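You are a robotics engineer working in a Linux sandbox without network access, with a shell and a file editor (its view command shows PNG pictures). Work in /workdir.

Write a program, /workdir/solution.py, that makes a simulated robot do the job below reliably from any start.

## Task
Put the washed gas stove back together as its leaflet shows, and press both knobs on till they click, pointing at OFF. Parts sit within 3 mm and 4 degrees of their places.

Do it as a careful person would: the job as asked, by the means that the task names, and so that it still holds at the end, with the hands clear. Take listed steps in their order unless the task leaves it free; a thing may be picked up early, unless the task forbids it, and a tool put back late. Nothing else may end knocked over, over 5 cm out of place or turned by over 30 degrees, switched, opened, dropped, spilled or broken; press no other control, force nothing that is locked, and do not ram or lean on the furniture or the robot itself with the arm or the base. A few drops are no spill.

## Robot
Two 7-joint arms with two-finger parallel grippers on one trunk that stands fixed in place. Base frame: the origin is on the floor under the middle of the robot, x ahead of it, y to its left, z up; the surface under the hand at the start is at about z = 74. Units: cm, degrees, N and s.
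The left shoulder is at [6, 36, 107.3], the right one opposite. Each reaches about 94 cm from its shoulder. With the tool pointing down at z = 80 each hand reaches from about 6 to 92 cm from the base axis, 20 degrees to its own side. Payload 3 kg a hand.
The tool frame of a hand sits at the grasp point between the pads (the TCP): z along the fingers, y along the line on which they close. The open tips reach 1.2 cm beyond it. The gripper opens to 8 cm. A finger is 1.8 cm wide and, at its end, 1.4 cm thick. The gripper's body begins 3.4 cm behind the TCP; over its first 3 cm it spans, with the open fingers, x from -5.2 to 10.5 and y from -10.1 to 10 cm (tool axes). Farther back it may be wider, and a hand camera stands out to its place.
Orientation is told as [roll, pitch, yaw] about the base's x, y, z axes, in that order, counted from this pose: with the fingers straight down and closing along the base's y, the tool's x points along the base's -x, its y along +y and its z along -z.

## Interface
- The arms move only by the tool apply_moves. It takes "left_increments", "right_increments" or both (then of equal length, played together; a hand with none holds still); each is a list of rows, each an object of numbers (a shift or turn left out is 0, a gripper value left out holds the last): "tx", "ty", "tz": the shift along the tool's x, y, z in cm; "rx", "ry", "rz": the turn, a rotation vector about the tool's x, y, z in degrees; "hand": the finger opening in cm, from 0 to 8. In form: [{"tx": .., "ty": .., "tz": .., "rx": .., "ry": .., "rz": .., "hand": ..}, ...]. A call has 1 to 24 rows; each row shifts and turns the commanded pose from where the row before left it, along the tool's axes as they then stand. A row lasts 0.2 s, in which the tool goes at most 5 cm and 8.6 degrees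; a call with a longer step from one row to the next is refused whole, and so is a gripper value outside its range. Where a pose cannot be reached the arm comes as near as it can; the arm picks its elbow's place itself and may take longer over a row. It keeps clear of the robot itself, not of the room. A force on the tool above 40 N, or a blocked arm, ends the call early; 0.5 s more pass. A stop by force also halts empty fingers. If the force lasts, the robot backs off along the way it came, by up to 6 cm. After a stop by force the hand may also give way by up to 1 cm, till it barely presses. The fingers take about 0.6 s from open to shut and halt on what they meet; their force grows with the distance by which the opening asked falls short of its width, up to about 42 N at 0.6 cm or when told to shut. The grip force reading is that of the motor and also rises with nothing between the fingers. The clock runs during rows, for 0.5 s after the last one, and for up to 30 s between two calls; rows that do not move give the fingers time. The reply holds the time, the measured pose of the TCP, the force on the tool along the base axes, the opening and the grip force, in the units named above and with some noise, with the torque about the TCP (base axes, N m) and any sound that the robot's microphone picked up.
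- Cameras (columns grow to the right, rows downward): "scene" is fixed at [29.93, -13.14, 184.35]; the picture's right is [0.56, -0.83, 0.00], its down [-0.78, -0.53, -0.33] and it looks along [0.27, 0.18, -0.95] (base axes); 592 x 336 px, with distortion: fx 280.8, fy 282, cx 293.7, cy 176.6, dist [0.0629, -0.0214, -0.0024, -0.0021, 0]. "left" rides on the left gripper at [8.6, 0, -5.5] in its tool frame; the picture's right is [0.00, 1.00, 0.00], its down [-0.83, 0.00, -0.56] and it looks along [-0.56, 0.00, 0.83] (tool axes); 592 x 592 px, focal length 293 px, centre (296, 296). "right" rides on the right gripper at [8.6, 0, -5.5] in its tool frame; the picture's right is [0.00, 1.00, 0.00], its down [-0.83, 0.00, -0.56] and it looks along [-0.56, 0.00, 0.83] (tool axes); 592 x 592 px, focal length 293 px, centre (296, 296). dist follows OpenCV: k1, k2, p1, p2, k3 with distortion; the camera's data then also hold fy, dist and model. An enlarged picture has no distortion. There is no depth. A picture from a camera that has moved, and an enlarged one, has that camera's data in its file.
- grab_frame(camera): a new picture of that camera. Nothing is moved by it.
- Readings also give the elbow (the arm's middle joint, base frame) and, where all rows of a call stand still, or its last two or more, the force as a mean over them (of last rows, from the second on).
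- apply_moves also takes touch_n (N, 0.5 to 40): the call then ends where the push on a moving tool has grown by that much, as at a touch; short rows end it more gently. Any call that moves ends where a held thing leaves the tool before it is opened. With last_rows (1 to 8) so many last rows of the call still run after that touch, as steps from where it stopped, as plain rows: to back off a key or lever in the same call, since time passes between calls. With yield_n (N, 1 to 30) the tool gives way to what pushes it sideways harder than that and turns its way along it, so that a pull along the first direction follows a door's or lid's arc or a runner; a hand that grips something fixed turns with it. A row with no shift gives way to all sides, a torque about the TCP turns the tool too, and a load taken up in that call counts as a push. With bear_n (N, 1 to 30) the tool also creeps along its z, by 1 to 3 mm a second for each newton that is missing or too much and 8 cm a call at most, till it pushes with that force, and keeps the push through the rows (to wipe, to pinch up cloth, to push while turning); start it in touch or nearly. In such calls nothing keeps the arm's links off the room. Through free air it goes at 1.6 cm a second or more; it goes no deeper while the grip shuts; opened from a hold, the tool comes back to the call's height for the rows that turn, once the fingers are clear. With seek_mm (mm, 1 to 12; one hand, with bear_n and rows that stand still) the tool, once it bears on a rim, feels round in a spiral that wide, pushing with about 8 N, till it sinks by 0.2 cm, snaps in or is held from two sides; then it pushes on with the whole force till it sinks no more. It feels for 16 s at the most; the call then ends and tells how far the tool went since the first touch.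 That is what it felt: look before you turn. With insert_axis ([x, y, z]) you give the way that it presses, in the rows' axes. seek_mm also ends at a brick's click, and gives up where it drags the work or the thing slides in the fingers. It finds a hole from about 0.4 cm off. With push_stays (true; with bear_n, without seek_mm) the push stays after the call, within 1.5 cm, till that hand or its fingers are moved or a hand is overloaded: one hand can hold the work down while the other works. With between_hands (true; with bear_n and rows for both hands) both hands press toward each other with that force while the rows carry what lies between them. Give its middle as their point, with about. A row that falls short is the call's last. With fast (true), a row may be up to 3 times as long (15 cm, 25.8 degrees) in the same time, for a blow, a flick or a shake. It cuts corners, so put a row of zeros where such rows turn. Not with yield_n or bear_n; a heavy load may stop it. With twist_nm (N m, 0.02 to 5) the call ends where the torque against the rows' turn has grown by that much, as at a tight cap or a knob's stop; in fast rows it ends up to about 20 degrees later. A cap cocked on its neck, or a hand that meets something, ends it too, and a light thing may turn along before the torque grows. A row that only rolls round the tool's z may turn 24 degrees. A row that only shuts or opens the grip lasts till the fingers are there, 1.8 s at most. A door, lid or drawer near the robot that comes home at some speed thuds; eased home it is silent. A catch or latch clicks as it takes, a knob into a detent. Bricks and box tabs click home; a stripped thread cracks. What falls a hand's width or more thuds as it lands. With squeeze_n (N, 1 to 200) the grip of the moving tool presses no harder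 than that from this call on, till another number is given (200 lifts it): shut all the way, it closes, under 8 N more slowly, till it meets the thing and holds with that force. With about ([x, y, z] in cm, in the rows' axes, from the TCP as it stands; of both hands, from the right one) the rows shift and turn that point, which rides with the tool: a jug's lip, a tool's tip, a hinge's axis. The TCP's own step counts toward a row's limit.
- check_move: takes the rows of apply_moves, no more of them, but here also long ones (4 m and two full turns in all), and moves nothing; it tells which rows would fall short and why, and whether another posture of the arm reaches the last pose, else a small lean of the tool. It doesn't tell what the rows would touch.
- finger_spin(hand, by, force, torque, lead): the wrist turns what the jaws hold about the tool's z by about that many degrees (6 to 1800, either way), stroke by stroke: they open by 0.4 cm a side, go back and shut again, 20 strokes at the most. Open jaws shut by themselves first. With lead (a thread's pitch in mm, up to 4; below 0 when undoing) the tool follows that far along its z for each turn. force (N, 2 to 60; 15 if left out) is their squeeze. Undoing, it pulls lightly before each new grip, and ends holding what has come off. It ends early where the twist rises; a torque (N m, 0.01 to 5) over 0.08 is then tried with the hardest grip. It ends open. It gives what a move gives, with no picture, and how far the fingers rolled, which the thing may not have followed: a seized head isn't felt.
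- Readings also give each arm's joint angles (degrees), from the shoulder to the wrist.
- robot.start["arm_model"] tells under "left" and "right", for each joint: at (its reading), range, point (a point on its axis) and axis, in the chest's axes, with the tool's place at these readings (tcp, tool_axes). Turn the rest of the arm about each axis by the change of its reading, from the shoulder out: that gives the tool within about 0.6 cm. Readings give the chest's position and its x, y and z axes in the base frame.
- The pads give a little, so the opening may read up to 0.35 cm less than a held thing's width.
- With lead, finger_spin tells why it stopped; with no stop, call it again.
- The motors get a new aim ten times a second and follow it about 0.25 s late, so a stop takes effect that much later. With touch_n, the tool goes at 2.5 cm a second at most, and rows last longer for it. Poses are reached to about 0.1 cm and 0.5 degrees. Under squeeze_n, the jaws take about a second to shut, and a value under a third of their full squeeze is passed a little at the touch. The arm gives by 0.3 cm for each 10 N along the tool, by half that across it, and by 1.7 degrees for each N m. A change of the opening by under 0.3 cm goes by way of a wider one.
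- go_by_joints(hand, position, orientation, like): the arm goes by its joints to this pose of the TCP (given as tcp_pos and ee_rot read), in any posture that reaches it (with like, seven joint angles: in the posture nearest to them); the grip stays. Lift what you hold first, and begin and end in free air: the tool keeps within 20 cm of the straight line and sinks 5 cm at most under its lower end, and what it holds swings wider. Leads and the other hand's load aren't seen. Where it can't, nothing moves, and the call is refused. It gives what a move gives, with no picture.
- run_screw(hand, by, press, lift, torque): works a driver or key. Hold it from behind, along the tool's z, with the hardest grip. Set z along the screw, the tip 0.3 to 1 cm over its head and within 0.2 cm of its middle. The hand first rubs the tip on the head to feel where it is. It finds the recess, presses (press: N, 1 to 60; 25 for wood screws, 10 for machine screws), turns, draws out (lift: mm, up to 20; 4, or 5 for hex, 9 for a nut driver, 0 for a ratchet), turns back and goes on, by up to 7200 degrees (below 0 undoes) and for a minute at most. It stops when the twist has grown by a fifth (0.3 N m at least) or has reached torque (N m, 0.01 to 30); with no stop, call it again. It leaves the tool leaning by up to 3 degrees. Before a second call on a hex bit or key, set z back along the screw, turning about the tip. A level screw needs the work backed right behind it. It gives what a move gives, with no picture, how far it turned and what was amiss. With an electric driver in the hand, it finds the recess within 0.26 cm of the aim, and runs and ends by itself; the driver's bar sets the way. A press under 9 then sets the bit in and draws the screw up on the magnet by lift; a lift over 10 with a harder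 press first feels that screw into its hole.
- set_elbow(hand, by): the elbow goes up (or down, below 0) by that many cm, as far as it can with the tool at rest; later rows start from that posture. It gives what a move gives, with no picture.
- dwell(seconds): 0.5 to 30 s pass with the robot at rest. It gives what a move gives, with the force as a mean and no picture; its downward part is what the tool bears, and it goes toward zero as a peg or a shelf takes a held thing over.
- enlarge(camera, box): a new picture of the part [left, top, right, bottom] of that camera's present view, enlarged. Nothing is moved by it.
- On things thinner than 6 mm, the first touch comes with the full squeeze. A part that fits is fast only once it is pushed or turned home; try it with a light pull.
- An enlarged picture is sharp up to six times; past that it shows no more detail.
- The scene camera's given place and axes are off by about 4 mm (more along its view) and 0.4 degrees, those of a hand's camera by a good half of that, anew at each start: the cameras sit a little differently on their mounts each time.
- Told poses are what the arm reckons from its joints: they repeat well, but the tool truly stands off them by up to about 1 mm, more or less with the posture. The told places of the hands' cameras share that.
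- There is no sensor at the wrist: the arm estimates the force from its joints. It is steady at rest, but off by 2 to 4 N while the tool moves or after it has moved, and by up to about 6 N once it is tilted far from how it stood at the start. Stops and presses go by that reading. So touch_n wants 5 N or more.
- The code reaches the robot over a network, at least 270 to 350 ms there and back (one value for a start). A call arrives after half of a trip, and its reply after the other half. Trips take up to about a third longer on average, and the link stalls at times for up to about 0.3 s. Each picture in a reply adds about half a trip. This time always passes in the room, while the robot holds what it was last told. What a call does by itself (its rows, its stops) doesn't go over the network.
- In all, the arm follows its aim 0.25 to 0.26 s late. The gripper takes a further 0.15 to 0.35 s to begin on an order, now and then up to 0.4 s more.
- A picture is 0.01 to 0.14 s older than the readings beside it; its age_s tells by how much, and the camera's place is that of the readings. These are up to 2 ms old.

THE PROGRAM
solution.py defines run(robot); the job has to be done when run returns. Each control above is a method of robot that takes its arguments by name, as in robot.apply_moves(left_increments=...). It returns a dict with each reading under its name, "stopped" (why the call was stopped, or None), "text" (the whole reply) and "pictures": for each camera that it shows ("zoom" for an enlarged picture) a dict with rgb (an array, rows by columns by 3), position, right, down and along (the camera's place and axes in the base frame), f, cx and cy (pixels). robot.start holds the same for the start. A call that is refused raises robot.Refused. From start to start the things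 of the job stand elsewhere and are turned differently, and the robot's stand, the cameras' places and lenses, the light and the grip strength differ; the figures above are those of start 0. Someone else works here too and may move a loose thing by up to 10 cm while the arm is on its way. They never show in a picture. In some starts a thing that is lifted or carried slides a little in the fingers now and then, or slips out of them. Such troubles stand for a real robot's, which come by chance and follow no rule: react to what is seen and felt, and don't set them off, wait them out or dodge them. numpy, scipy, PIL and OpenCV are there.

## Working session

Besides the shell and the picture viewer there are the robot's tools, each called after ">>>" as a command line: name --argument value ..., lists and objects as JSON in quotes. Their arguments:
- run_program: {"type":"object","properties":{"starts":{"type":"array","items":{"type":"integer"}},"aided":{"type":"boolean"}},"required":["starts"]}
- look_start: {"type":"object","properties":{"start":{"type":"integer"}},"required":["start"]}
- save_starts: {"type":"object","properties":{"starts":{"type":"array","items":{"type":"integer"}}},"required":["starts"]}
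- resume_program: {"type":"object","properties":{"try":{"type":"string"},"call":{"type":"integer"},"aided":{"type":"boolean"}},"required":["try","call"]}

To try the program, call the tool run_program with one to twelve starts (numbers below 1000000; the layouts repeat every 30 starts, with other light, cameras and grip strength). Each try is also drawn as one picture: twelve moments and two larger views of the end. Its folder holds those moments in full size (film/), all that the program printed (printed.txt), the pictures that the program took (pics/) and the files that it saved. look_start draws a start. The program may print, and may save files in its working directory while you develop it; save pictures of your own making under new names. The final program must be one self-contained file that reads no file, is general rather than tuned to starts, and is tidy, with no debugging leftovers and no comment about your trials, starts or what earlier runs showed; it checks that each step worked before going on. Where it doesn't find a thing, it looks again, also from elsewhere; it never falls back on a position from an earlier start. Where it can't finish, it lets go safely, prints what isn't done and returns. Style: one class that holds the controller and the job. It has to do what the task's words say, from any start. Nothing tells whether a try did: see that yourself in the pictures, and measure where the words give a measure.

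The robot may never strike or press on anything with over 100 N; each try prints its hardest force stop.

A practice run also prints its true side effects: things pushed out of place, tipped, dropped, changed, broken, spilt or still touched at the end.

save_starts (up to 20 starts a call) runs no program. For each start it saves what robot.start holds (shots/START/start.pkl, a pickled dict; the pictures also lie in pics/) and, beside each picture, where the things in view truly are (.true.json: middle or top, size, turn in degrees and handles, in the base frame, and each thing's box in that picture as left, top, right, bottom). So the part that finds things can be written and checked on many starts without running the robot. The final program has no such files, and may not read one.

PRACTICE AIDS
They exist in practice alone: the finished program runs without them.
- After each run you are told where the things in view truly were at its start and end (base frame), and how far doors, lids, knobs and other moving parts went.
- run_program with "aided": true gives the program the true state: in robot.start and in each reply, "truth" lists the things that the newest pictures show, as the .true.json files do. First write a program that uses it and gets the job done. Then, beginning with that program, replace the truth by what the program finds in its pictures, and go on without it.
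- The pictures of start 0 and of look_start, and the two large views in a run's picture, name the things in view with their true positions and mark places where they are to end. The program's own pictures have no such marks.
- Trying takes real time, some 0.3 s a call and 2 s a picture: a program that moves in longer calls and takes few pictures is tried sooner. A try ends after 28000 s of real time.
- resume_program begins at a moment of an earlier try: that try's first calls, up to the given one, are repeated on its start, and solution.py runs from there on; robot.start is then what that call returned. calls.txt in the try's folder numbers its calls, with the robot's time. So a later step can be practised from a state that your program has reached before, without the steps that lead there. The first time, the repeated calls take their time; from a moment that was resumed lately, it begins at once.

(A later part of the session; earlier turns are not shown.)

```bash
cd /workdir && cat src/c_job.py
```

```text
# ---------------------------------------------------------------- the job

TABLE = 74.0                    # about; the stove's fit tells it closely
FLAT = np.array([1, 1, 0, 0, 0, 0.0])
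LOOKOUTS = [("left", 58, 30), ("right", 58, -28), ("left", 36, 32), ("right", 36, -30),
            ("left", 52, 0), ("left", 62, 48), ("right", 60, -52), ("right", 36, 0)]
HOVER = 3.5                     # height over a grasp or a seat from which the hand looks again
KNOWN = 0.42                    # agreement from which a thing counts as recognised


class StoveJob:
    """Moves the arms, looks, and works through the leaflet's steps."""

    def __init__(self, robot):
        self.robot = robot
        self.state = robot.start
        self.shoulder = {hand: np.add(self.state["chest position"],
                                      robot.start["arm_model"][hand]["point"][0]) for hand in SIDE}
        self.mount = {hand: np.eye(4) for hand in SIDE}     # each camera's true place in its told one
        self.stove = {}                                     # the stove's pose as each arm finds it
        self.placed = []                                    # parts that are on, in the stove's frame
        self.surveys = []                                   # (hand, view) of the table from high up
        self.clutter = np.zeros((0, 3))                     # points of whatever else stands about
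        self.clutter_tree = cKDTree(self.clutter)

    # ------------------------------------------------------------ moving

    def act(self, control, **arguments):
        reply = getattr(self.robot, control)(**arguments)
        if "left_tcp_pos" in reply:
            self.state = reply
        return reply

    def tool(self, hand):
        pose = frame(self.state[f"{hand}_tcp_pos"])
        pose[:3, :3] = Rotation.from_euler("xyz", self.state[f"{hand}_ee_rot"], degrees=True).as_matrix()
        return pose @ DOWN

    def width(self, hand):
        return self.state[f"{hand}_width"]

    def strain(self, hand, poses):
        return strain(self.shoulder[hand], SIDE[hand], poses)

    def bearing(self, hand, point):
        x, y = point[:2] - self.shoulder[hand][:2]
        return np.degrees(np.arctan2(y, x))

    def between(self, hand, start, end, shares):
        """Poses on the straight way, turning the way round that the last joint allows."""
        headings, leans = [], []
        for pose in (start, end):
            middle = self.bearing(hand, pose[:3, 3]) - 45 * SIDE[hand]
            headings.append(middle + wrap(heading(pose @ DOWN) - middle))
            leans.append(rotation_of(spin(-headings[-1]) @ pose @ DOWN))
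        ends = np.c_[[start[:3, 3], end[:3, 3]], np.outer(headings, (0, 0, 1)), leans]
        mixed = ends[0] + np.outer(shares, ends[1] - ends[0])
        return frame(mixed[:, :3], mixed[:, 3:6]) @ frame(turn=mixed[:, 6:]) @ DOWN

    def legs(self, hand, start, end, step):
        """The way as runs of poses, one a row, that begin and end gently and fit into a call."""
        rough = self.between(hand, start, end, np.linspace(0, 1, 9))
        turn = sum(norm(rotation_of(inv(a) @ b)) for a, b in itertools.pairwise(rough))
        rows = max(norm(end[:3, 3] - start[:3, 3]) / step, turn / 7.5, 0.01)
        count = int(np.ceil(rows / 18))
        pace = np.r_[0.3, 0.7, np.ones(max(0, int(np.ceil(rows / count)) - 2)), 0.7, 0.3]
        return [list(self.between(hand, start, end, (k + np.cumsum(pace) / pace.sum()) / count))
                for k in range(count)]

    def move(self, hand, *goals, step=4.5, width=None, **options):
        """Goes straight from goal to goal. Returns the last reply; a stop ends the move."""
        last = self.tool(hand)
        calls = [[]]
        for start, end in itertools.pairwise([last, *goals]):
            for leg in self.legs(hand, start, end, step):
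                if len(calls[-1]) + len(leg) > 22:
                    calls.append([])
                calls[-1] += leg
        for poses in calls:
            rows = []
            for pose in poses:
                change = inv(last) @ pose
                values = map(float, (*change[:3, 3], *rotation_of(change)))
                rows.append(dict(zip(("tx", "ty", "tz", "rx", "ry", "rz"), values)))
                last = pose
            if width is not None:
                rows[0]["hand"] = float(width)
            reply = self.act("apply_moves", **{f"{hand}_increments": rows + [{"tz": 0.0}] * 2}, **options)
            if reply["stopped"] or not self.is_at(hand, last, 1.5):
                break
        return reply

    def is_at(self, hand, pose, within=0.5):
        off = inv(pose) @ self.tool(hand)
        return norm(off[:3, 3]) < within and norm(rotation_of(off)) < 6 * within

    def grip(self, hand, width):
        rows = [{"hand": float(np.clip(width, 0, 8))}, {"tz": 0.0}]
        return self.act("apply_moves", **{f"{hand}_increments": rows})

    def rise(self, hand, height, **options):
        return self.move(hand, raised(self.tool(hand), height), step=2.5, **options)

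    # ------------------------------------------------------------ keeping clear

    def assembly(self, hand):
        """The stove and the parts on it, as (shape, pose)."""
        if hand not in self.stove:
            return []
        return [(STOVE, self.stove[hand])] + [(part, self.stove[hand] @ at) for part, at in self.placed]

    def table(self, hand):
        return self.stove[hand][2, 3] if hand in self.stove else TABLE

    def note_clutter(self, hand, views):
        """Takes in what a stereo pair shows above the table, in place of older low points there."""
        points = stereo_points(*views)
        points = points[(points[:, 2] > self.table(hand) + 0.7) & (points[:, 2] < TABLE + 40)]
        old = self.clutter
        if len(old):
            shown = np.all([sample(view.open, project(view, part))[0] > 0
                            for view in views for part in [old]], axis=0)
            old = old[~shown | (old[:, 2] > TABLE + 12)]
        self.clutter = np.unique(np.round(np.vstack([old, points]) / 0.6), axis=0) * 0.6
        self.forget(*self.assembly(hand))

    def forget(self, *things):
        """Leaves things whose shapes are known out of the clutter."""
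        for shape, pose in things:
            if shape is STOVE:
                keep = box_distance(moved(inv(pose), self.clutter), (-16, -16, -2), (14, 16, 30)) > 0
            else:
                keep = distance_to(shape, pose, self.clutter) > 1.0
            self.clutter = self.clutter[keep]
        columns = (self.clutter[:, None] - np.outer(np.arange(0, 9, 1.5), (0, 0, 1))).reshape(-1, 3)
        self.clutter_tree = cKDTree(columns[columns[:, 2] > TABLE])

    def crowding(self, hand, poses, width, load=None):
        """For each tool pose, by how much the hand and its load lack the room that they should keep:
        to the table and the stove, and to the clutter."""
        points, room = hand_points(width)
        if load is not None:
            carried = moved(load[1], thinned(load[0].edges, 150)[:, :3])
            points, room = np.vstack([points, carried]), np.r_[room, np.full(len(carried), 1.3)]
        points = moved(poses, points)
        gap = points[..., 2] - self.table(hand)
        for shape, pose in self.assembly(hand):
            near = points[..., 2] < pose[2, 3] + shape.height + 2
            gap[near] = np.minimum(gap[near], distance_to(shape, pose, points[near]))
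        loose = self.clutter_tree.query(points, distance_upper_bound=2.5)[0]
        return np.maximum(room - gap, 0).max(-1), np.maximum(room + 0.7 - loose, 0).max(-1)

    def travel(self, hand, goal, width=None, load=None):
        """Goes up, across and down to the goal, by the lowest way that is clear and in reach."""
        start = self.tool(hand)
        opening = self.width(hand) if width is None else max(width, self.width(hand))
        low = max(start[2, 3], goal[2, 3])
        best = (np.inf, [goal])
        for lift, back in itertools.product((0, 2, 4, 7, 10, 14, 20), (0, 8, 16)):
            above = [raised(pose, low + lift - pose[2, 3]) for pose in (start, goal)]
            drawn = []
            for pose in above:
                out = (pose[:3, 3] - self.shoulder[hand]) * (1, 1, 0)
                drawn.append(frame(-unit(out) * np.clip(norm(out) - 66, 0, back)) @ pose)
            across = [above[0], *drawn, above[1]]
            poses = np.concatenate([
                self.between(hand, a, b, np.linspace(0, 1, 3 * sum(map(len, self.legs(hand, a, b, 4.5))) // 2))
                for a, b in itertools.pairwise(across) if a is drawn[0] or not np.allclose(a, b)])
            cost = 50 * np.isinf(self.strain(hand, poses[1:])).mean() + 0.01 * (lift + back / 4)
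            if cost < best[0]:
                firm, loose = self.crowding(hand, poses, opening, load)
                best = min(best, (cost + 3 * firm.max() + loose.max(), [*across, goal]), key=lambda b: b[0])
        way = [b for a, b in itertools.pairwise([start, *best[1]]) if not np.allclose(a, b)]
        reply = self.move(hand, *(way or [goal]), width=width, step=4.5 if load is None else 3.5)
        return not reply["stopped"] and self.is_at(hand, goal)

    def park(self, hand):
        pose = frame((42, 44 * SIDE[hand], TABLE + 34)) @ DOWN
        if not self.is_at(hand, pose, 2):
            self.travel(hand, pose)

    def use(self, hand):
        """Clears the way for one hand."""
        self.park("left" if hand == "right" else "right")
        return hand

    # ------------------------------------------------------------ looking

    def look(self, hand, point=None, radius=None):
        """A view of the hand's camera; enlarged round `point` if that is given."""
        tool = self.tool(hand)
        if point is None:
            picture = self.act("grab_frame", camera=hand)["pictures"][hand]
        else:
            whole = self.robot.start["pictures"][hand]
            size = min(whole["rgb"].shape[:2])
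            x, y, depth = moved(inv(tool @ CAMERA), np.array([point]))[0]
            half = np.clip(whole["f"] * radius / depth, size / 10, size / 2)
            middle = np.array([whole["cx"], whole["cy"]]) + whole["f"] * np.array([x, y]) / depth
            left, top = (np.clip(middle, half, size - half) - half).astype(int).tolist()
            box = [left, top, left + int(2 * half), top + int(2 * half)]
            picture = self.act("enlarge", camera=hand, box=box)["pictures"]["zoom"]
        return make_view(picture, self.mount[hand], tool, self.width(hand))

    def viewpoint(self, hand, point, distance, turn=0, tilt=0):
        """A clear tool pose in reach from which the camera has `point` well above the fingers."""
        poses = []
        for more_tilt, farther in itertools.product(range(0, 41, 8), (0, 5, 10)):
            pose = (spin(self.bearing(hand, point)) @ frame(turn=(0, -tilt - more_tilt, 0))
                    @ spin(turn) @ DOWN)
            target = CAMERA @ np.r_[(distance + farther) * unit(np.array([0, -0.16, 1])), 1]
            poses.append(frame(point - (pose @ target)[:3]) @ pose)
        poses = np.array(poses)
        firm, loose = self.crowding(hand, raised(poses, -1), 8)
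        cost = np.minimum(self.strain(hand, poses), 99) + 3 * firm + loose + 0.02 * np.arange(len(poses))
        return poses[cost.argmin()]

    def look_twice(self, hand, pose, baseline, point=None, radius=None):
        """A stereo pair from either side of a tool pose."""
        self.travel(hand, pose @ frame((0, -baseline / 2, 0)), width=8)
        first = self.look(hand, point, radius)
        self.move(hand, pose @ frame((0, baseline / 2, 0)))
        return [first, self.look(hand, point, radius)]

    def survey(self, hand, x, y):
        """Looks over the table from high up, with the camera above (x, y)."""
        self.use(hand)
        pose = frame(turn=(0, 8, 0)) @ DOWN
        pose[:3, 3] = np.subtract((x, y, TABLE + 42), (pose @ CAMERA)[:3, 3])
        views = self.look_twice(hand, pose, 9)
        self.note_clutter(hand, views)
        self.surveys.append((hand, views))

    def nearer_hand(self, point):
        return min(SIDE, key=lambda hand: norm(point - self.shoulder[hand]))

    # ------------------------------------------------------------ the stove

    def find_stove(self):
        """Finds the stove in the surveys, adding more of them until it is found."""
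        for count, lookout in enumerate(LOOKOUTS):
            self.survey(*lookout)
            if count == 0:
                continue
            views = [view for _, pair in self.surveys for view in pair]
            found = []
            for view in views[::2]:
                for _, pose in scan(BURNER, view, frame((0, 0, TABLE)), (30, -48), (94, 48), count=2):
                    pose = best_turn(STOVE, pose, views, 360)
                    found.append(fit([(STOVE, pose)], views, (0.5, 0.5, 0.5, 0, 0, 2)))
            pose, agreed = max(found, key=lambda item: item[1], default=(None, 0))
            if agreed > 0.25:
                self.stove = {hand: pose for hand in SIDE}
                self.forget((STOVE, pose))
                return True
        return False

    def calibrate(self, hand):
        """Finds the stove's pose and the camera's place on the hand from views round the burner."""
        self.use(hand)
        sights = []
        for distance, turn, tilt, radius in ((30, 0, 0, None), (21, 55, 0, 8.5), (21, -110, 0, 8.5),
                                             (21, -45, 0, 8.5), (21, 0, -14, 8.5), (22, 0, 20, 8.5)):
            stove = self.stove[hand]
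            point = (stove @ (0 if radius else -4, 0, 7.5, 1))[:3]
            self.travel(hand, self.viewpoint(hand, point, distance, turn * SIDE[hand], tilt), width=8)
            view = self.look(hand, point if radius else None, radius)
            pose, agreed = fit([(STOVE, stove)], [view], (0.4, 0.4, 0.4, 0.3, 0.3, 0.5))
            if agreed > 0.3:
                edges = turned_edges(visible_edges(view, [(STOVE, pose)]), inv(pose))
                sights.append((view, edges, match(view, edges, pose, 3)))
        if len(sights) < 4:
            return False

        def misses(values):
            stove = frame(values[:3]) @ self.stove[hand] @ spin(values[3])
            mount = frame(values[4:7], values[7:])
            rows = [values[4:] * 4]
            for view, edges, found in sights:
                where = pixels(view, moved(inv(view.told @ mount) @ stove, edges[:, :3]))
                miss = ((where - found.where) * found.normal).sum(1) - found.offset
                rows.append(miss * found.weight * found.points[:, 2] / view.f / 0.04)
            return np.concatenate(rows)

        values = least_squares(misses, np.zeros(10), loss="soft_l1").x
        self.stove[hand] = frame(values[:3]) @ self.stove[hand] @ spin(values[3])
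        self.mount[hand] = frame(values[4:7], values[7:])
        for owner, views in self.surveys:
            for view in views:
                view.camera = view.told @ self.mount[owner]
        return True

    # ------------------------------------------------------------ finding a loose part

    def spot(self, part, hand, views, low, high):
        """Poses in which the views show the part standing on the table, the likeliest first."""
        others, found = self.assembly(hand), []
        flat = frame((0, 0, self.table(hand)))
        guesses = [pose for view in views for _, pose in scan(part, view, flat, low, high, others[:1], 8)
                   if colour_fits(part, pose, view, others[:1])]
        for count, pose in enumerate(guesses):
            if any(norm(pose[:3, 3] - earlier[:3, 3]) < 0.5 for earlier in guesses[:count]):
                continue
            pose = best_turn(part, pose, views, part.period)
            found.append(fit([(part, pose)], views, (0.2, 0.2, 0.05, 0, 0, 2), others[:1]))
        return sorted(found, key=lambda item: -item[1])

    def look_for(self, part, point):
        """Looks closely round a point. Returns the part's pose there, or None."""
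        hand = self.use(self.nearer_hand(point))
        views = self.look_twice(hand, self.viewpoint(hand, point, 22 + part.radius), 6)
        self.note_clutter(hand, views)
        for pose, agreed in self.spot(part, hand, views, point[:2] - 16, point[:2] + 16):
            if agreed > KNOWN:
                return pose
        return None

    def find(self, part, last_seen):
        """The pose of a loose part: where it was last seen, else wherever a survey shows one."""
        if last_seen is not None:
            pose = self.look_for(part, last_seen)
            if pose is not None:
                return pose
        for lookout in [None, *LOOKOUTS]:
            if lookout:
                self.survey(*lookout)
            guesses = [guess for hand, views in self.surveys[-1 if lookout else 0:]
                       for guess in self.spot(part, hand, views, (24, -68), (104, 68))]
            for guess, agreed in sorted(guesses, key=lambda item: -item[1])[:2]:
                pose = self.look_for(part, guess[:3, 3]) if agreed > 0.25 else None
                if pose is not None:
                    return pose
        return None

    # ------------------------------------------------------------ planning a grasp

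    def placings(self, hand, part, place, held):
        """Ways to seat a part that lies as `held` in the tool, the easiest first: (cost, the part's
        pose at its seat, how high above that the fingers have to let go)."""
        seats = self.stove[hand] @ place @ frame(turn=grid([0], [0], np.arange(0, 360, part.period or 15)))
        tools = seats @ inv(held)
        costs = np.maximum(self.strain(hand, tools), self.strain(hand, raised(tools, HOVER)))
        lifts = np.arange(0, part.slide + 0.01, 0.1)
        found = []
        for k in np.argsort(costs)[:4]:
            if np.isfinite(costs[k]):
                poses = frame(grid([0], [0], lifts)) @ tools[k]
                firm, loose = self.crowding(hand, poses, part.width + part.play[1])
                lift = np.argmin(firm + 0.01 * lifts)
                if firm[lift] < 0.5:
                    found.append((costs[k] + 4 * firm[lift] + loose[lift] + lifts[lift], seats[k], lifts[lift]))
        return sorted(found, key=lambda item: item[0])

    def plan(self, part, pose, place, failed):
        """The hand and the grasp (in the part's frame) that suit both the pick and the seat."""
        options = []
        step = 90 if part is SUPPORT else 15
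        for hand, angle, (x, y), tilt in itertools.product(SIDE, range(0, 360, step), part.grips,
                                                           range(-40, 41, 8)):
            height = part.tips + 1.2 * np.cos(np.radians(tilt)) + 0.7 * abs(np.sin(np.radians(tilt)))
            grasp = spin(angle + 45) @ frame((x, y, height), (0, tilt, 0)) @ DOWN
            tool = pose @ grasp
            cost = self.strain(hand, tool) + (tilt / 24) ** 2 + 0.02 * abs(tilt)
            cost += sum(1.0 for other, old in failed if other == hand and norm(rotation_of(inv(old) @ tool)) < 25)
            options.append((cost, hand, grasp))
        best = (np.inf, None, None)
        for cost, hand, grasp in sorted(options, key=lambda item: item[0]):
            if cost >= best[0]:
                break
            poses = frame(grid([0], [0], (0, 2, 5))) @ pose @ grasp
            firm, loose = self.crowding(hand, poses, part.width + part.play[0])
            cost += 4 * firm.max() + 2 * loose.max()
            if firm.max() < 0.6 and cost < best[0]:
                placings = self.placings(hand, part, place, inv(grasp))
                if placings and cost + placings[0][0] < best[0]:
                    best = (cost + placings[0][0], hand, grasp)
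        return best[1:]

    # ------------------------------------------------------------ picking and placing

    def holds(self, hand, part):
        return self.width(hand) > 0.45 * part.width and self.state[f"{hand}_finger_force"] > 5

    def pick(self, hand, part, pose, grasp):
        """Takes the part up. Returns its pose in the tool frame, or None if it isn't in the hand."""
        self.use(hand)
        if not self.travel(hand, raised(pose @ grasp, HOVER), width=part.width + part.play[0]):
            return None
        pose, agreed = fit([(part, pose)], [self.look(hand)], (0.2, 0.2, 0.02, 0, 0, 1 if part.period else 0),
                           self.assembly(hand))
        if agreed < 0.3:
            return None
        self.move(hand, raised(pose @ grasp, 2))
        self.move(hand, pose @ grasp, step=0.4, touch_n=8)
        if self.is_at(hand, pose @ grasp, 0.3):
            self.grip(hand, 0)
            if abs(self.width(hand) - part.width) < min(0.5, 0.55 * part.width):
                held = inv(self.tool(hand)) @ pose
                self.rise(hand, HOVER)
                return held if self.holds(hand, part) else None
            self.grip(hand, part.width + part.play[0])
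        self.rise(hand, HOVER)
        return None

    def in_hand(self, hand, part, held, view):
        """The part's pose in the tool frame, as a view shows it now."""
        tool = self.tool(hand)
        pose, agreed = fit([(part, tool @ held)], [view], (0.25, 0.1, 0.25, 2, 4, 4), self.assembly(hand), tool)
        return inv(tool) @ pose if agreed > 0.2 else held

    def line_up(self, hand, part, place, held):
        """Carries the part to just above its seat. Returns (held, seat, lift), or None."""
        seat = None
        for _ in range(4):
            placings = self.placings(hand, part, place, held)
            if not placings:
                return None
            if seat is None:
                _, seat, lift = placings[0]
                arrived = self.travel(hand, raised(seat, HOVER) @ inv(held), load=(part, held))
            else:
                tool = self.tool(hand)
                _, seat, lift = min(placings, key=lambda p: p[0] + norm(rotation_of(inv(tool @ held) @ p[1])))
                arrived = not self.move(hand, raised(seat, HOVER) @ inv(held), step=1)["stopped"]
            if not arrived or not self.holds(hand, part):
                return None
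            before, held = held, self.in_hand(hand, part, held, self.look(hand))
            if not part.period:
                held = held @ spin(-heading(inv(before) @ held))
            change = inv(before) @ held
            if norm(change[:3, 3]) < 0.2 and norm(rotation_of(change)) < 2:
                break
        return held, seat, lift

    def lower(self, hand, part, held, seat, lift):
        """Lowers the part onto its seat. Tells whether it got there."""
        goal = raised(seat, lift) @ inv(held)
        self.move(hand, raised(goal, HOVER - lift - 0.3), step=1)
        if part is KNOB:
            reply = self.move(hand, raised(goal, -0.4), step=0.3, touch_n=22)
            return "snap" in str(reply.get("heard"))
        self.move(hand, raised(goal, 0.1 if lift else -0.2), step=0.3, touch_n=6)
        return self.tool(hand)[2, 3] - goal[2, 3] < 0.3 and self.holds(hand, part)

    def let_go(self, hand, part):
        self.grip(hand, self.width(hand) + part.play[1])
        self.rise(hand, HOVER)

    def put_on(self, hand, part, place, held):
        """Seats the part in the hand and lets go of it."""
        for _ in range(3):
            lined_up = self.line_up(hand, part, place, held)
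            if lined_up is None:
                break
            held = lined_up[0]
            if self.lower(hand, part, *lined_up) or not self.holds(hand, part):
                break
            self.rise(hand, 2)
        self.let_go(hand, part)

    def check(self, hand, part, place):
        """The part's pose in the stove's frame if two views show it in its place, else None."""
        seat = self.stove[hand] @ place
        point = (seat @ (0, 0, part.height, 1))[:3]
        views = self.look_twice(hand, self.viewpoint(hand, point, 18 + 0.8 * part.radius, tilt=-8), 10,
                                point, 1.2 * part.radius + 1.5)
        pose, agreed = fit([(part, seat)], views, (0.15, 0.15, 0.15, 1.5, 1.5, 3 if part.period else 0),
                           self.assembly(hand))
        off = inv(seat) @ pose
        turn = abs(heading(off)) if part.period else 0
        if agreed > 0.25 and norm(off[:3, 3]) < 0.27 and lean(off) < 3 and turn < 3.2:
            return place @ off
        return None

    def fit_part(self, part, place):
        """Does one step of the leaflet. Tells whether the part is seen in its place."""
        last_seen, failed = None, []
        for _ in range(8):
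            pose = self.find(part, last_seen)
            if pose is None:
                return False
            last_seen = pose[:3, 3]
            self.forget((part, pose))
            hand, grasp = self.plan(part, pose, place, failed)
            if hand is None:
                return False
            held = self.pick(hand, part, pose, grasp)
            if held is None:
                failed.append((hand, pose @ grasp))
                continue
            self.put_on(hand, part, place, held)
            found = self.check(hand, part, place)
            if found is not None:
                self.placed.append((part, found))
                return True
        return False

    def work(self):
        """Goes through the steps in their order. Returns those that aren't done."""
        if not (self.find_stove() and self.calibrate("right") and self.calibrate("left")):
            return STEPS
        for done, (part, place) in enumerate(STEPS):
            if not self.fit_part(part, place):
                return STEPS[done:]
        return []

    def run(self):
        left_over = self.work()
        for hand in SIDE:
            self.park(hand)
        if left_over:
            print("Not done:", ", ".join(part.name for part, _ in left_over))
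        else:
            print("The stove is together, and both knobs are on at OFF.")


def run(robot):
    StoveJob(robot).run()
```

```bash
cd /workdir && cat dev/tail.py build.sh dev/mont.py dev/t1.py; ls runs runs/006 | head -80
```

```text
# ======== development only
import pickle as _pk, time as _time, sys as _sys, traceback as _tb
_NAMES = {'drip ring': 'drip ring', 'burner base': 'burner base', 'flame ring': 'brass flame ring', 'ring cover': 'burner ring cover', 'crown': 'brass crown', 'crown cover': 'crown cover', 'pan support': 'pan support', 'knob': 'stove knob', 'stove': 'gas stove'}
_J = SimpleNamespace(job=None, calls=0, views=0, log=open('log.txt', 'w'), truth=[], fits=[])
def _p(*a):
    print('[%d %.0fs]' % (_J.calls, _J.job.state['t']), *a, file=_J.log, flush=True)
def _f(T):
    return '(%.2f %.2f %.2f h%.1f l%.1f)' % (*T[:3, 3], heading(T), lean(T))
def _t(name, T=None):
    c = [t for t in _J.truth if t['name'] == _NAMES.get(name)]
    if T is not None: c = sorted(c, key=lambda t: norm(np.array(t['centre']) - T[:3, 3]))[:1]
    return ' '.join('TRUE %s h%d l%d foot %.1f' % (t['centre'], wrap(t['yaw'] + 90), t['tilt'], t['foot_top_z'][0]) for t in c)
_fit = fit
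def fit(things, views, spread, others=(), pivot=None):
    r = _fit(things, views, spread, others, pivot)
    who = _sys._getframe(1).f_code.co_name
    if who not in ('spot', 'rummage') or r[1] > 0.3:
        _p('   fit', len(_J.fits), who, things[0][0].name, [v.id for v in views], _f(things[0][1]), '->', _f(r[0]), 'q%.2f' % r[1], _t(things[0][0].name, r[0]))
        _J.fits.append(dict(who=who, things=[(s.name, p) for s, p in things], views=[v.id for v in views], cams=[v.camera for v in views], spread=spread, others=[(s.name, p) for s, p in others], pivot=pivot, result=r))
    return r
_mv = make_view
def make_view(picture, mount, tool, width):
    v = _mv(picture, mount, tool, width); v.id = _J.views; _J.views += 1
    _pk.dump(dict(picture={k: x for k, x in picture.items() if k != 'rgb'}, mount=mount, tool=tool, width=width, truth=_J.truth, call=_J.calls), open('v%03d.pkl' % v.id, 'wb'))
    return v
class Dev(StoveJob):
    def act(self, control, **k):
        r = super().act(control, **k); _J.calls += 1
        if 'truth' in r: _J.truth = r['truth']
        if r.get('stopped') or r.get('heard') or 'short' in r['text']:
            h = 'left' if 'left_increments' in k else 'right'
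            _p('  !', control, (r.get('stopped') or '')[:110], 'heard', r.get('heard'), [l[:160] for l in r['text'].split('\n') if 'short' in l], r.get(h + '_tcp_pos'), r.get(h + '_ft_force'), 'w', r.get(h + '_width'))
        return r
    def travel(self, hand, goal, width=None, load=None):
        r = super().travel(hand, goal, width, load)
        if not r: _p('  travel failed', hand, _f(goal @ DOWN), _f(self.tool(hand) @ DOWN), self.state[hand + '_joint angles'], self.strain(hand, goal))
        return r
def _wrap(name):
    def f(self, *a, **k):
        t0 = _time.process_time()
        r = getattr(StoveJob, name)(self, *a, **k)
        def s(x):
            if isinstance(x, np.ndarray) and x.shape == (4, 4): return _f(x if x[2, 2] > 0 else x @ DOWN)
            if isinstance(x, SimpleNamespace): return getattr(x, 'name', 'view')
            if isinstance(x, (tuple, list)): return '[' + ' '.join(s(y) for y in x) + ']'
            if isinstance(x, (float, np.ndarray)): return str(np.round(x, 2))
            return str(x)
        extra = ''
        if a and isinstance(a[0], str) and a[0] in SIDE and name in ('pick', 'lower', 'line_up', 'let_go'):
            extra = 'tool %s w %.2f J %s' % (_f(self.tool(a[0]) @ DOWN), self.width(a[0]), np.round(self.state[a[0] + '_joint angles']).astype(int).tolist())
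        if name == 'calibrate': extra = '%s mount %s %s' % (_f(self.stove[a[0]]), self.mount[a[0]][:3, 3].round(2), rotation_of(self.mount[a[0]]).round(2))
        _p(name.upper(), *[s(x) for x in a[:2]], '=>', s(r), extra, 'cpu %.0f' % (_time.process_time() - t0))
        return r
    setattr(Dev, name, f)
for _n in ('find_stove', 'calibrate', 'find', 'look_for', 'survey', 'plan', 'pick', 'line_up', 'lower', 'let_go', 'check', 'fit_part', 'set_aside', 'right_up', 'nudge'):
    if hasattr(StoveJob, _n): _wrap(_n)
def run(robot):
    _J.job = Dev(robot)
    try:
        _J.job.run()
    finally:
        _pk.dump(_J.fits, open('fits.pkl', 'wb'))
        _pk.dump({k: getattr(_J.job, k) for k in ('mount', 'stove', 'clutter', 'shoulder')}, open('job.pkl', 'wb'))
#!/bin/bash
cd /workdir
if [ "$1" = dev ]; then cat src/a_geometry.py src/b_vision.py src/c_job.py dev/tail.py > solution.py; else cat src/a_geometry.py src/b_vision.py src/c_job.py > solution.py; fi
python3 -c "import ast;ast.parse(open('solution.py').read())" && wc -l solution.py
import sys, cv2, numpy as np
def mont(out, files, cols=3, size=None):
    ims=[cv2.imread(f) if isinstance(f,str) else f for f in files]
    if size is None: size=max(i.shape[1] for i in ims)
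    ims=[cv2.resize(i,(size,int(round(i.shape[0]*size/i.shape[1]))),interpolation=cv2.INTER_AREA if i.shape[1]>size else cv2.INTER_CUBIC) for i in ims]
    h=max(i.shape[0] for i in ims)
    ims=[np.pad(i,((0,h-i.shape[0]),(0,0),(0,0))) for i in ims]
    while len(ims)%cols: ims.append(np.zeros_like(ims[0]))
    cv2.imwrite(out,np.vstack([np.hstack(ims[i:i+cols]) for i in range(0,len(ims),cols)]))
if __name__=='__main__':
    mont(sys.argv[1], sys.argv[4:], int(sys.argv[2]), int(sys.argv[3]))
import sys, pickle, json, time
exec(open('src/a_geometry.py').read()+open('src/b_vision.py').read())
sys.path.insert(0,'dev')
from mont import mont
NAMES={'drip ring':DRIP_RING,'burner base':BURNER_BASE,'brass flame ring':FLAME_RING,'burner ring cover':RING_COVER,'brass crown':CROWN,'crown cover':CROWN_COVER,'pan support':SUPPORT,'stove knob':KNOB,'gas stove':STOVE}
def tool_of(r,h):
    T=frame(r[h+'_tcp_pos']); T[:3,:3]=Rotation.from_euler('xyz',r[h+'_ee_rot'],degrees=True).as_matrix(); return T@DOWN
def true_pose(t):
    s=NAMES[t['name']]; c=t['centre']
    if s is STOVE: return frame((c[0]+.72,c[1],74))
    return frame((c[0],c[1],t['foot_top_z'][0]),(0,0,t['yaw']+90))
def overlay(view,things,others=(),im=None,col=(0,255,0)):
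    if im is None:
        im=view.rgb[...,::-1].copy(); im[view.open==0]//=2
    e=visible_edges(view,things,others)
    if len(e):
        for u,v in project(view,e[:,:3]): cv2.circle(im,(int(u*8),int(v*8)),4,col,-1,cv2.LINE_AA,3)
    return im
if __name__=='__main__':
  for i in map(int,sys.argv[1:]):
    d=pickle.load(open(f'shots/{i}/start.pkl','rb'))
    T=json.load(open(f'shots/{i}/pics/000_scene.true.json'))['things']
    t0=time.time();out=[]
    views=[make_view(d['pictures'][h],np.eye(4),tool_of(d,h),8) for h in ('left','right')]
    for n,s in NAMES.items():
        tr=[np.array(true_pose(t)[:2,3]) for t in T if t['name']==n]
        c=sorted([(sc,p,k) for k,v in enumerate(views) for sc,p in scan(s,v,frame((0,0,74)),(26,-64),(102,64)) if s is STOVE or colour_fits(s,p,v)],key=lambda x:-x[0])
        good=[sc for sc,p,k in c if any(norm(p[:2,3]-t)<1.2 for t in tr)]; bad=[sc for sc,p,k in c if not any(norm(p[:2,3]-t)<5 for t in tr)]
        out.append('%s %.2f/%.2f'%(s.name[:7],max(good,default=0),max(bad,default=0)))
    print(i,' | '.join(out),'%.0fs'%(time.time()-t0),[round(float(v.noise),4) for v in views],flush=True)
runs:
002_start0
003_start0
004_start0
005_start0
006_start0ls: cannot access 'runs/006': No such file or directory
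```

```bash
cd /workdir && cut -c1-230 runs/006_start0/log.txt | grep -v " spot "; ls runs/006_start0 | head -20; ls runs/006_start0/film; cat runs/006_start0/printed.txt
```

```text
[5 11s] SURVEY left 58 => None  cpu 0
[10 21s] SURVEY right 58 => None  cpu 0
[10 21s]    fit 0 find_stove stove [0, 1, 2, 3] (65.05 11.05 74.00 h0.0 l0.0) -> (64.96 11.08 73.85 h0.5 l0.0) q0.51 
[10 21s]    fit 1 find_stove stove [0, 1, 2, 3] (91.33 3.39 74.00 h168.0 l0.0) -> (91.09 3.77 74.27 h167.0 l0.0) q0.13 
[10 21s]    fit 2 find_stove stove [0, 1, 2, 3] (80.48 -27.05 74.00 h-50.0 l0.0) -> (80.16 -27.05 74.41 h-49.8 l0.0) q0.08 
[10 21s]    fit 3 find_stove stove [0, 1, 2, 3] (83.03 13.59 74.00 h150.0 l0.0) -> (83.41 13.70 73.95 h149.0 l0.0) q0.10 
[10 21s] FIND_STOVE => True  cpu 4
[12 29s]    fit 4 calibrate stove [4] (64.96 11.08 73.85 h0.5 l0.0) -> (65.36 11.32 73.80 h0.3 l0.3) q0.72 TRUE [64.6, 11.0, 78.6] h0 l0 foot 74.0
[14 34s]    fit 5 calibrate stove [5] (64.96 11.08 73.85 h0.5 l0.0) -> (65.42 11.15 73.89 h0.3 l0.3) q0.77 TRUE [64.6, 11.0, 78.6] h0 l0 foot 74.0
[17 44s]    fit 6 calibrate stove [6] (64.96 11.08 73.85 h0.5 l0.0) -> (65.18 11.06 73.80 h0.4 l0.3) q0.82 TRUE [64.6, 11.0, 78.6] h0 l0 foot 74.0
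[19 49s]    fit 7 calibrate stove [7] (64.96 11.08 73.85 h0.5 l0.0) -> (65.25 11.07 73.91 h0.1 l0.2) q0.79 TRUE [64.6, 11.0, 78.6] h0 l0 foot 74.0
[21 54s]    fit 8 calibrate stove [8] (64.96 11.08 73.85 h0.5 l0.0) -> (65.31 11.15 73.93 h0.4 l0.3) q0.77 TRUE [64.6, 11.0, 78.6] h0 l0 foot 74.0
[23 58s]    fit 9 calibrate stove [9] (64.96 11.08 73.85 h0.5 l0.0) -> (65.34 11.21 73.91 h0.2 l0.2) q0.76 TRUE [64.6, 11.0, 78.6] h0 l0 foot 74.0
[23 58s] CALIBRATE right => True (65.35 11.07 74.00 h-0.2 l0.0) mount [-0.05  0.09 -0.16] [ 0.16 -0.23  0.33] cpu 3
[26 69s]    fit 10 calibrate stove [10] (64.96 11.08 73.85 h0.5 l0.0) -> (65.10 10.87 73.42 h0.0 l0.3) q0.73 TRUE [64.6, 11.0, 78.6] h0 l0 foot 74.0
[28 74s]    fit 11 calibrate stove [11] (64.96 11.08 73.85 h0.5 l0.0) -> (65.13 10.70 73.57 h0.4 l0.4) q0.80 TRUE [64.6, 11.0, 78.6] h0 l0 foot 74.0
[31 84s]    fit 12 calibrate stove [12] (64.96 11.08 73.85 h0.5 l0.0) -> (65.29 11.11 73.62 h0.4 l0.4) q0.78 TRUE [64.6, 11.0, 78.6] h0 l0 foot 74.0
[33 89s]    fit 13 calibrate stove [13] (64.96 11.08 73.85 h0.5 l0.0) -> (65.07 11.04 73.56 h0.4 l0.2) q0.78 TRUE [64.6, 11.0, 78.6] h0 l0 foot 74.0
[35 94s]    fit 14 calibrate stove [14] (64.96 11.08 73.85 h0.5 l0.0) -> (65.00 10.85 73.62 h0.4 l0.2) q0.77 TRUE [64.6, 11.0, 78.6] h0 l0 foot 74.0
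[37 98s]    fit 15 calibrate stove [15] (64.96 11.08 73.85 h0.5 l0.0) -> (65.15 10.82 73.54 h0.4 l0.3) q0.76 TRUE [64.6, 11.0, 78.6] h0 l0 foot 74.0
[37 98s] CALIBRATE left => True (65.23 10.91 73.89 h0.0 l0.0) mount [ 0.14  0.24 -0.23] [-0.15 -0.08 -0.01] cpu 3
[41 120s] LOOK_FOR drip ring [53.6  36.24 73.81] => (53.61 36.21 73.90 h-0.0 l0.0)  cpu 3
[41 120s] FIND drip ring None => (53.61 36.21 73.90 h-0.0 l0.0)  cpu 18
[41 120s] PLAN drip ring (53.61 36.21 73.90 h-0.0 l0.0) => [left (3.38 3.38 1.95 h-45.0 l0.0)]  cpu 0
[43 128s]    fit 21 pick drip ring [18] (53.61 36.21 73.90 h-0.0 l0.0) -> (53.57 36.22 73.93 h-0.0 l0.0) q0.64 TRUE [53.7, 36.3, 75.0] h1 l0 foot 74.0
[47 138s]   ! apply_moves stopped in row 6 (left hand): the held thing left the tool; the commanded pose is now the measured one heard None [] [56.98, 39.61, 79.26] [0.7, 1.9, 0.8] w 0.0
[47 138s] PICK left drip ring => None tool (56.98 39.61 79.26 h-45.0 l0.2) w 0.00 J [-6, 24, 2, 134, -3, 21, -47] cpu 0
[51 144s] LOOK_FOR drip ring [53.61 36.21 73.9 ] => (53.80 36.46 73.89 h0.0 l0.0)  cpu 4
[51 144s] FIND drip ring [53.61 36.21 73.9 ] => (53.80 36.46 73.89 h0.0 l0.0)  cpu 4
[51 144s] PLAN drip ring (53.80 36.46 73.89 h0.0 l0.0) => [left (1.24 4.62 1.95 h-15.0 l0.0)]  cpu 0
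[53 153s]    fit 23 pick drip ring [21] (53.80 36.46 73.89 h0.0 l0.0) -> (53.77 36.43 73.91 h0.0 l0.0) q0.66 TRUE [53.9, 36.5, 75.0] h0 l0 foot 74.0
[57 162s] PICK left drip ring => (0.03 -4.78 2.07 h-15.5 l0.3) tool (55.03 41.03 79.31 h-15.4 l0.3) w 0.31 J [-9, 22, 2, 138, -2, 20, -20] cpu 0
[59 167s]    fit 24 in_hand drip ring [22] (65.41 10.93 83.60 h-44.5 l0.3) -> (65.33 10.86 83.66 h-44.3 l0.5) q0.64 TRUE [65.4, 10.9, 84.7] h-45 l1 foot 83.6
[59 167s] LINE_UP left drip ring => [(0.00 -4.88 2.01 h-15.5 l0.1) (65.23 10.91 80.09 h-45.0 l0.0) 0.0] tool (69.58 13.31 85.62 h-60.0 l0.6) w 0.31 J [7, 38, 14, 97, -11, 46, -34] cpu 0
[61 174s]   ! apply_moves stopped in row 15 (left hand): the force on the tool changed by as much as was asked; the commanded pose now l heard None [] [69.48, 13.29, 82.14] [0.0, 1.4, 1.8] w 0.31
[61 174s] LOWER left drip ring => True tool (69.48 13.29 82.14 h-60.6 l0.1) w 0.31 J [8, 42, 13, 97, -13, 43, -33] cpu 0
[63 177s] LET_GO left drip ring => None tool (69.46 13.29 85.63 h-60.6 l0.1) w 0.81 J [7, 38, 14, 98, -12, 46, -34] cpu 0
[67 184s]    fit 25 check drip ring [23, 24] (65.23 10.91 80.09 h0.0 l0.0) -> (65.34 10.92 80.10 h0.0 l0.3) q0.61 TRUE [65.4, 11.0, 81.2] h-45 l0 foot 80.2
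[67 184s] CHECK left drip ring => (0.11 0.01 6.21 h-0.0 l0.3)  cpu 1
[67 184s] FIT_PART drip ring (0.00 0.00 6.20 h0.0 l0.0) => True  cpu 24
[71 197s] LOOK_FOR burner base [76.19 34.9  73.88] => (76.19 34.89 73.87 h-0.0 l0.0)  cpu 2
[71 197s] FIND burner base None => (76.19 34.89 73.87 h-0.0 l0.0)  cpu 8
[71 197s] PLAN burner base (76.19 34.89 73.87 h-0.0 l0.0) => [left (2.93 2.93 2.30 h-45.0 l0.0)]  cpu 0
[73 203s]    fit 32 pick burner base [27] (76.19 34.89 73.87 h-0.0 l0.0) -> (76.17 34.87 73.88 h-0.0 l0.0) q0.67 TRUE [76.2, 35.0, 75.1] h-169 l0 foot 74.0
[77 212s] PICK left burner base => (0.02 -4.11 2.32 h-45.3 l0.4) tool (79.06 37.80 79.64 h-45.3 l0.6) w 0.43 J [-7, 53, 8, 80, -8, 48, -42] cpu 0
[79 217s]    fit 33 in_hand burner base [28] (65.34 10.81 84.13 h-14.8 l0.5) -> (65.20 10.74 84.10 h-14.9 l0.4) q0.72 TRUE [65.3, 10.8, 85.3] h176 l0 foot 84.2
[79 217s] LINE_UP left burner base => [(0.02 -4.27 2.35 h-45.3 l0.3) (65.23 10.91 80.49 h-15.0 l0.0) 0.0] tool (68.92 12.86 86.43 h-60.1 l0.4) w 0.43 J [7, 37, 15, 99, -12, 46, -33] cpu 0
[81 224s]   ! apply_moves stopped in row 14 (left hand): the force on the tool changed by as much as was asked; the commanded pose now l heard None [] [68.96, 13.03, 83.01] [-0.4, -0.1, 1.2] w 0.43
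[81 224s] LOWER left burner base => True tool (68.96 13.03 83.01 h-60.6 l0.7) w 0.43 J [8, 40, 14, 99, -13, 42, -33] cpu 0
[83 227s] LET_GO left burner base => None tool (68.97 13.02 86.49 h-60.6 l0.7) w 1.15 J [7, 36, 14, 100, -12, 45, -33] cpu 0
[87 234s]    fit 34 check burner base [29, 30] (65.23 10.91 80.49 h0.0 l0.0) -> (65.28 10.95 80.54 h0.0 l0.2) q0.76 TRUE [65.4, 11.0, 81.7] h175 l0 foot 80.6
[87 234s] CHECK left burner base => (0.05 0.04 6.65 h0.0 l0.2)  cpu 1
[87 234s] FIT_PART burner base (0.00 0.00 6.60 h0.0 l0.0) => True  cpu 9
[91 246s] LOOK_FOR flame ring [81.33 47.98 73.88] => (81.27 47.97 73.90 h-0.0 l0.0)  cpu 1
[91 246s] FIND flame ring None => (81.27 47.97 73.90 h-0.0 l0.0)  cpu 6
[91 246s] PLAN flame ring (81.27 47.97 73.90 h-0.0 l0.0) => [left (-2.69 -2.69 2.00 h-45.0 l0.0)]  cpu 0
[93 253s]    fit 38 pick flame ring [33] (81.27 47.97 73.90 h-0.0 l0.0) -> (81.26 47.97 73.92 h-0.0 l0.0) q0.82 TRUE [81.3, 48.1, 74.9] h-173 l0 foot 74.0
[97 262s] PICK left flame ring => (0.01 3.78 2.05 h-45.1 l0.3) tool (78.58 45.30 79.41 h-45.2 l0.3) w 1.58 J [-12, 54, 7, 78, -8, 49, -49] cpu 0
[99 267s]    fit 39 in_hand flame ring [34] (65.39 10.84 85.80 h-29.8 l0.1) -> (65.36 10.85 85.76 h-29.6 l0.3) q0.81 TRUE [65.4, 10.9, 86.7] h157 l0 foot 85.8
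[99 267s] LINE_UP left flame ring => [(0.03 3.76 2.09 h-45.1 l0.3) (65.23 10.91 82.19 h-30.0 l0.0) 0.0] tool (61.75 9.85 87.87 h-74.9 l0.4) w 1.58 J [6, 28, 20, 112, -13, 42, -41] cpu 0
[101 274s]   ! apply_moves stopped in row 16 (left hand): the force on the tool changed by as much as was asked; the commanded pose now l heard None [] [61.58, 9.95, 84.33] [0.5, 1.5, -1.7] w 1.58
[101 274s] LOWER left flame ring => True tool (61.58 9.95 84.33 h-75.4 l0.3) w 1.58 J [7, 31, 18, 113, -15, 39, -40] cpu 0
[103 278s] LET_GO left flame ring => None tool (61.58 9.97 87.76 h-75.4 l0.3) w 2.08 J [6, 28, 20, 113, -13, 42, -42] cpu 0
[107 285s]    fit 40 check flame ring [35, 36] (65.23 10.91 82.19 h0.0 l0.0) -> (65.21 10.84 82.21 h0.0 l0.0) q0.89 TRUE [65.3, 10.9, 83.2] h157 l0 foot 82.3
[107 285s] CHECK left flame ring => (-0.02 -0.08 8.32 h0.0 l0.0)  cpu 1
[107 285s] FIT_PART flame ring (0.00 0.00 8.30 h0.0 l0.0) => True  cpu 7
[112 305s] LOOK_FOR ring cover [ 77.04 -12.43  74.02] => (76.94 -12.36 74.04 h-0.0 l0.0)  cpu 2
[112 305s] FIND ring cover None => (76.94 -12.36 74.04 h-0.0 l0.0)  cpu 9
[112 305s] PLAN ring cover (76.94 -12.36 74.04 h-0.0 l0.0) => [right (-3.46 0.93 1.40 h75.0 l0.0)]  cpu 0
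[114 312s]    fit 57 pick ring cover [39] (76.94 -12.36 74.04 h-0.0 l0.0) -> (76.92 -12.40 74.04 h-0.0 l0.0) q0.82 TRUE [76.9, -12.5, 74.5] h-158 l0 foot 74.0
[118 321s] PICK right ring cover => (0.01 -3.57 1.48 h75.1 l0.2) tool (73.45 -11.44 78.92 h75.2 l0.0) w 2.39 J [21, 51, -2, 83, 2, 46, -56] cpu 0
[119 325s]   ! apply_moves stopped in row 17 (right hand): the held thing left the tool; the commanded pose is now the measured one heard None [] [61.66, 11.13, 88.62] [-0.8, -3.4, -2.1] w 0.0
[119 325s]   travel failed right (61.77 11.09 88.57 h89.9 l0.2) (61.66 11.13 88.62 h90.1 l0.4) [38.1, 43.8, 3.0, 81.0, -3.0, 55.1, -48.2] 3.3005333669468804e-07
[119 325s] LINE_UP right ring cover => None tool (61.66 11.13 88.62 h90.1 l0.4) w 0.00 J [38, 44, 3, 81, -3, 55, -48] cpu 0
[121 329s] LET_GO right ring cover => None tool (61.61 11.10 92.15 h90.1 l0.4) w 0.59 J [38, 41, 3, 80, -3, 58, -48] cpu 0
[125 336s]    fit 58 check ring cover [40, 41] (65.35 11.07 83.60 h-0.2 l0.0) -> (65.52 10.84 83.54 h-0.2 l2.2) q0.23 TRUE [67.4, 10.8, 84.6] h-136 l0 foot 84.1
[125 336s] CHECK right ring cover => None  cpu 1
[129 343s] LOOK_FOR ring cover [ 76.94 -12.36  74.04] => (73.74 1.28 74.00 h-0.0 l0.0)  cpu 3
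[129 343s] FIND ring cover [ 76.94 -12.36  74.04] => (73.74 1.28 74.00 h-0.0 l0.0)  cpu 3
[129 343s] PLAN ring cover (73.74 1.28 74.00 h-0.0 l0.0) => [None None]  cpu 1
[129 343s] FIT_PART ring cover (0.00 0.00 9.60 h0.0 l0.0) => False  cpu 14
calls.txt
film
film.png
fits.pkl
job.pkl
log.txt
pics
printed.txt
solution.py
v000.pkl
v001.pkl
v002.pkl
v003.pkl
v004.pkl
v005.pkl
v006.pkl
v007.pkl
v008.pkl
v009.pkl
v010.pkl
00_0s.png
01_21s.png
02_40s.png
03_65s.png
04_89s.png
05_128s.png
06_153s.png
07_184s.png
08_217s.png
09_258s.png
10_315s.png
11_353s.png
Not done: ring cover, crown, crown cover, pan support, knob, knob
```

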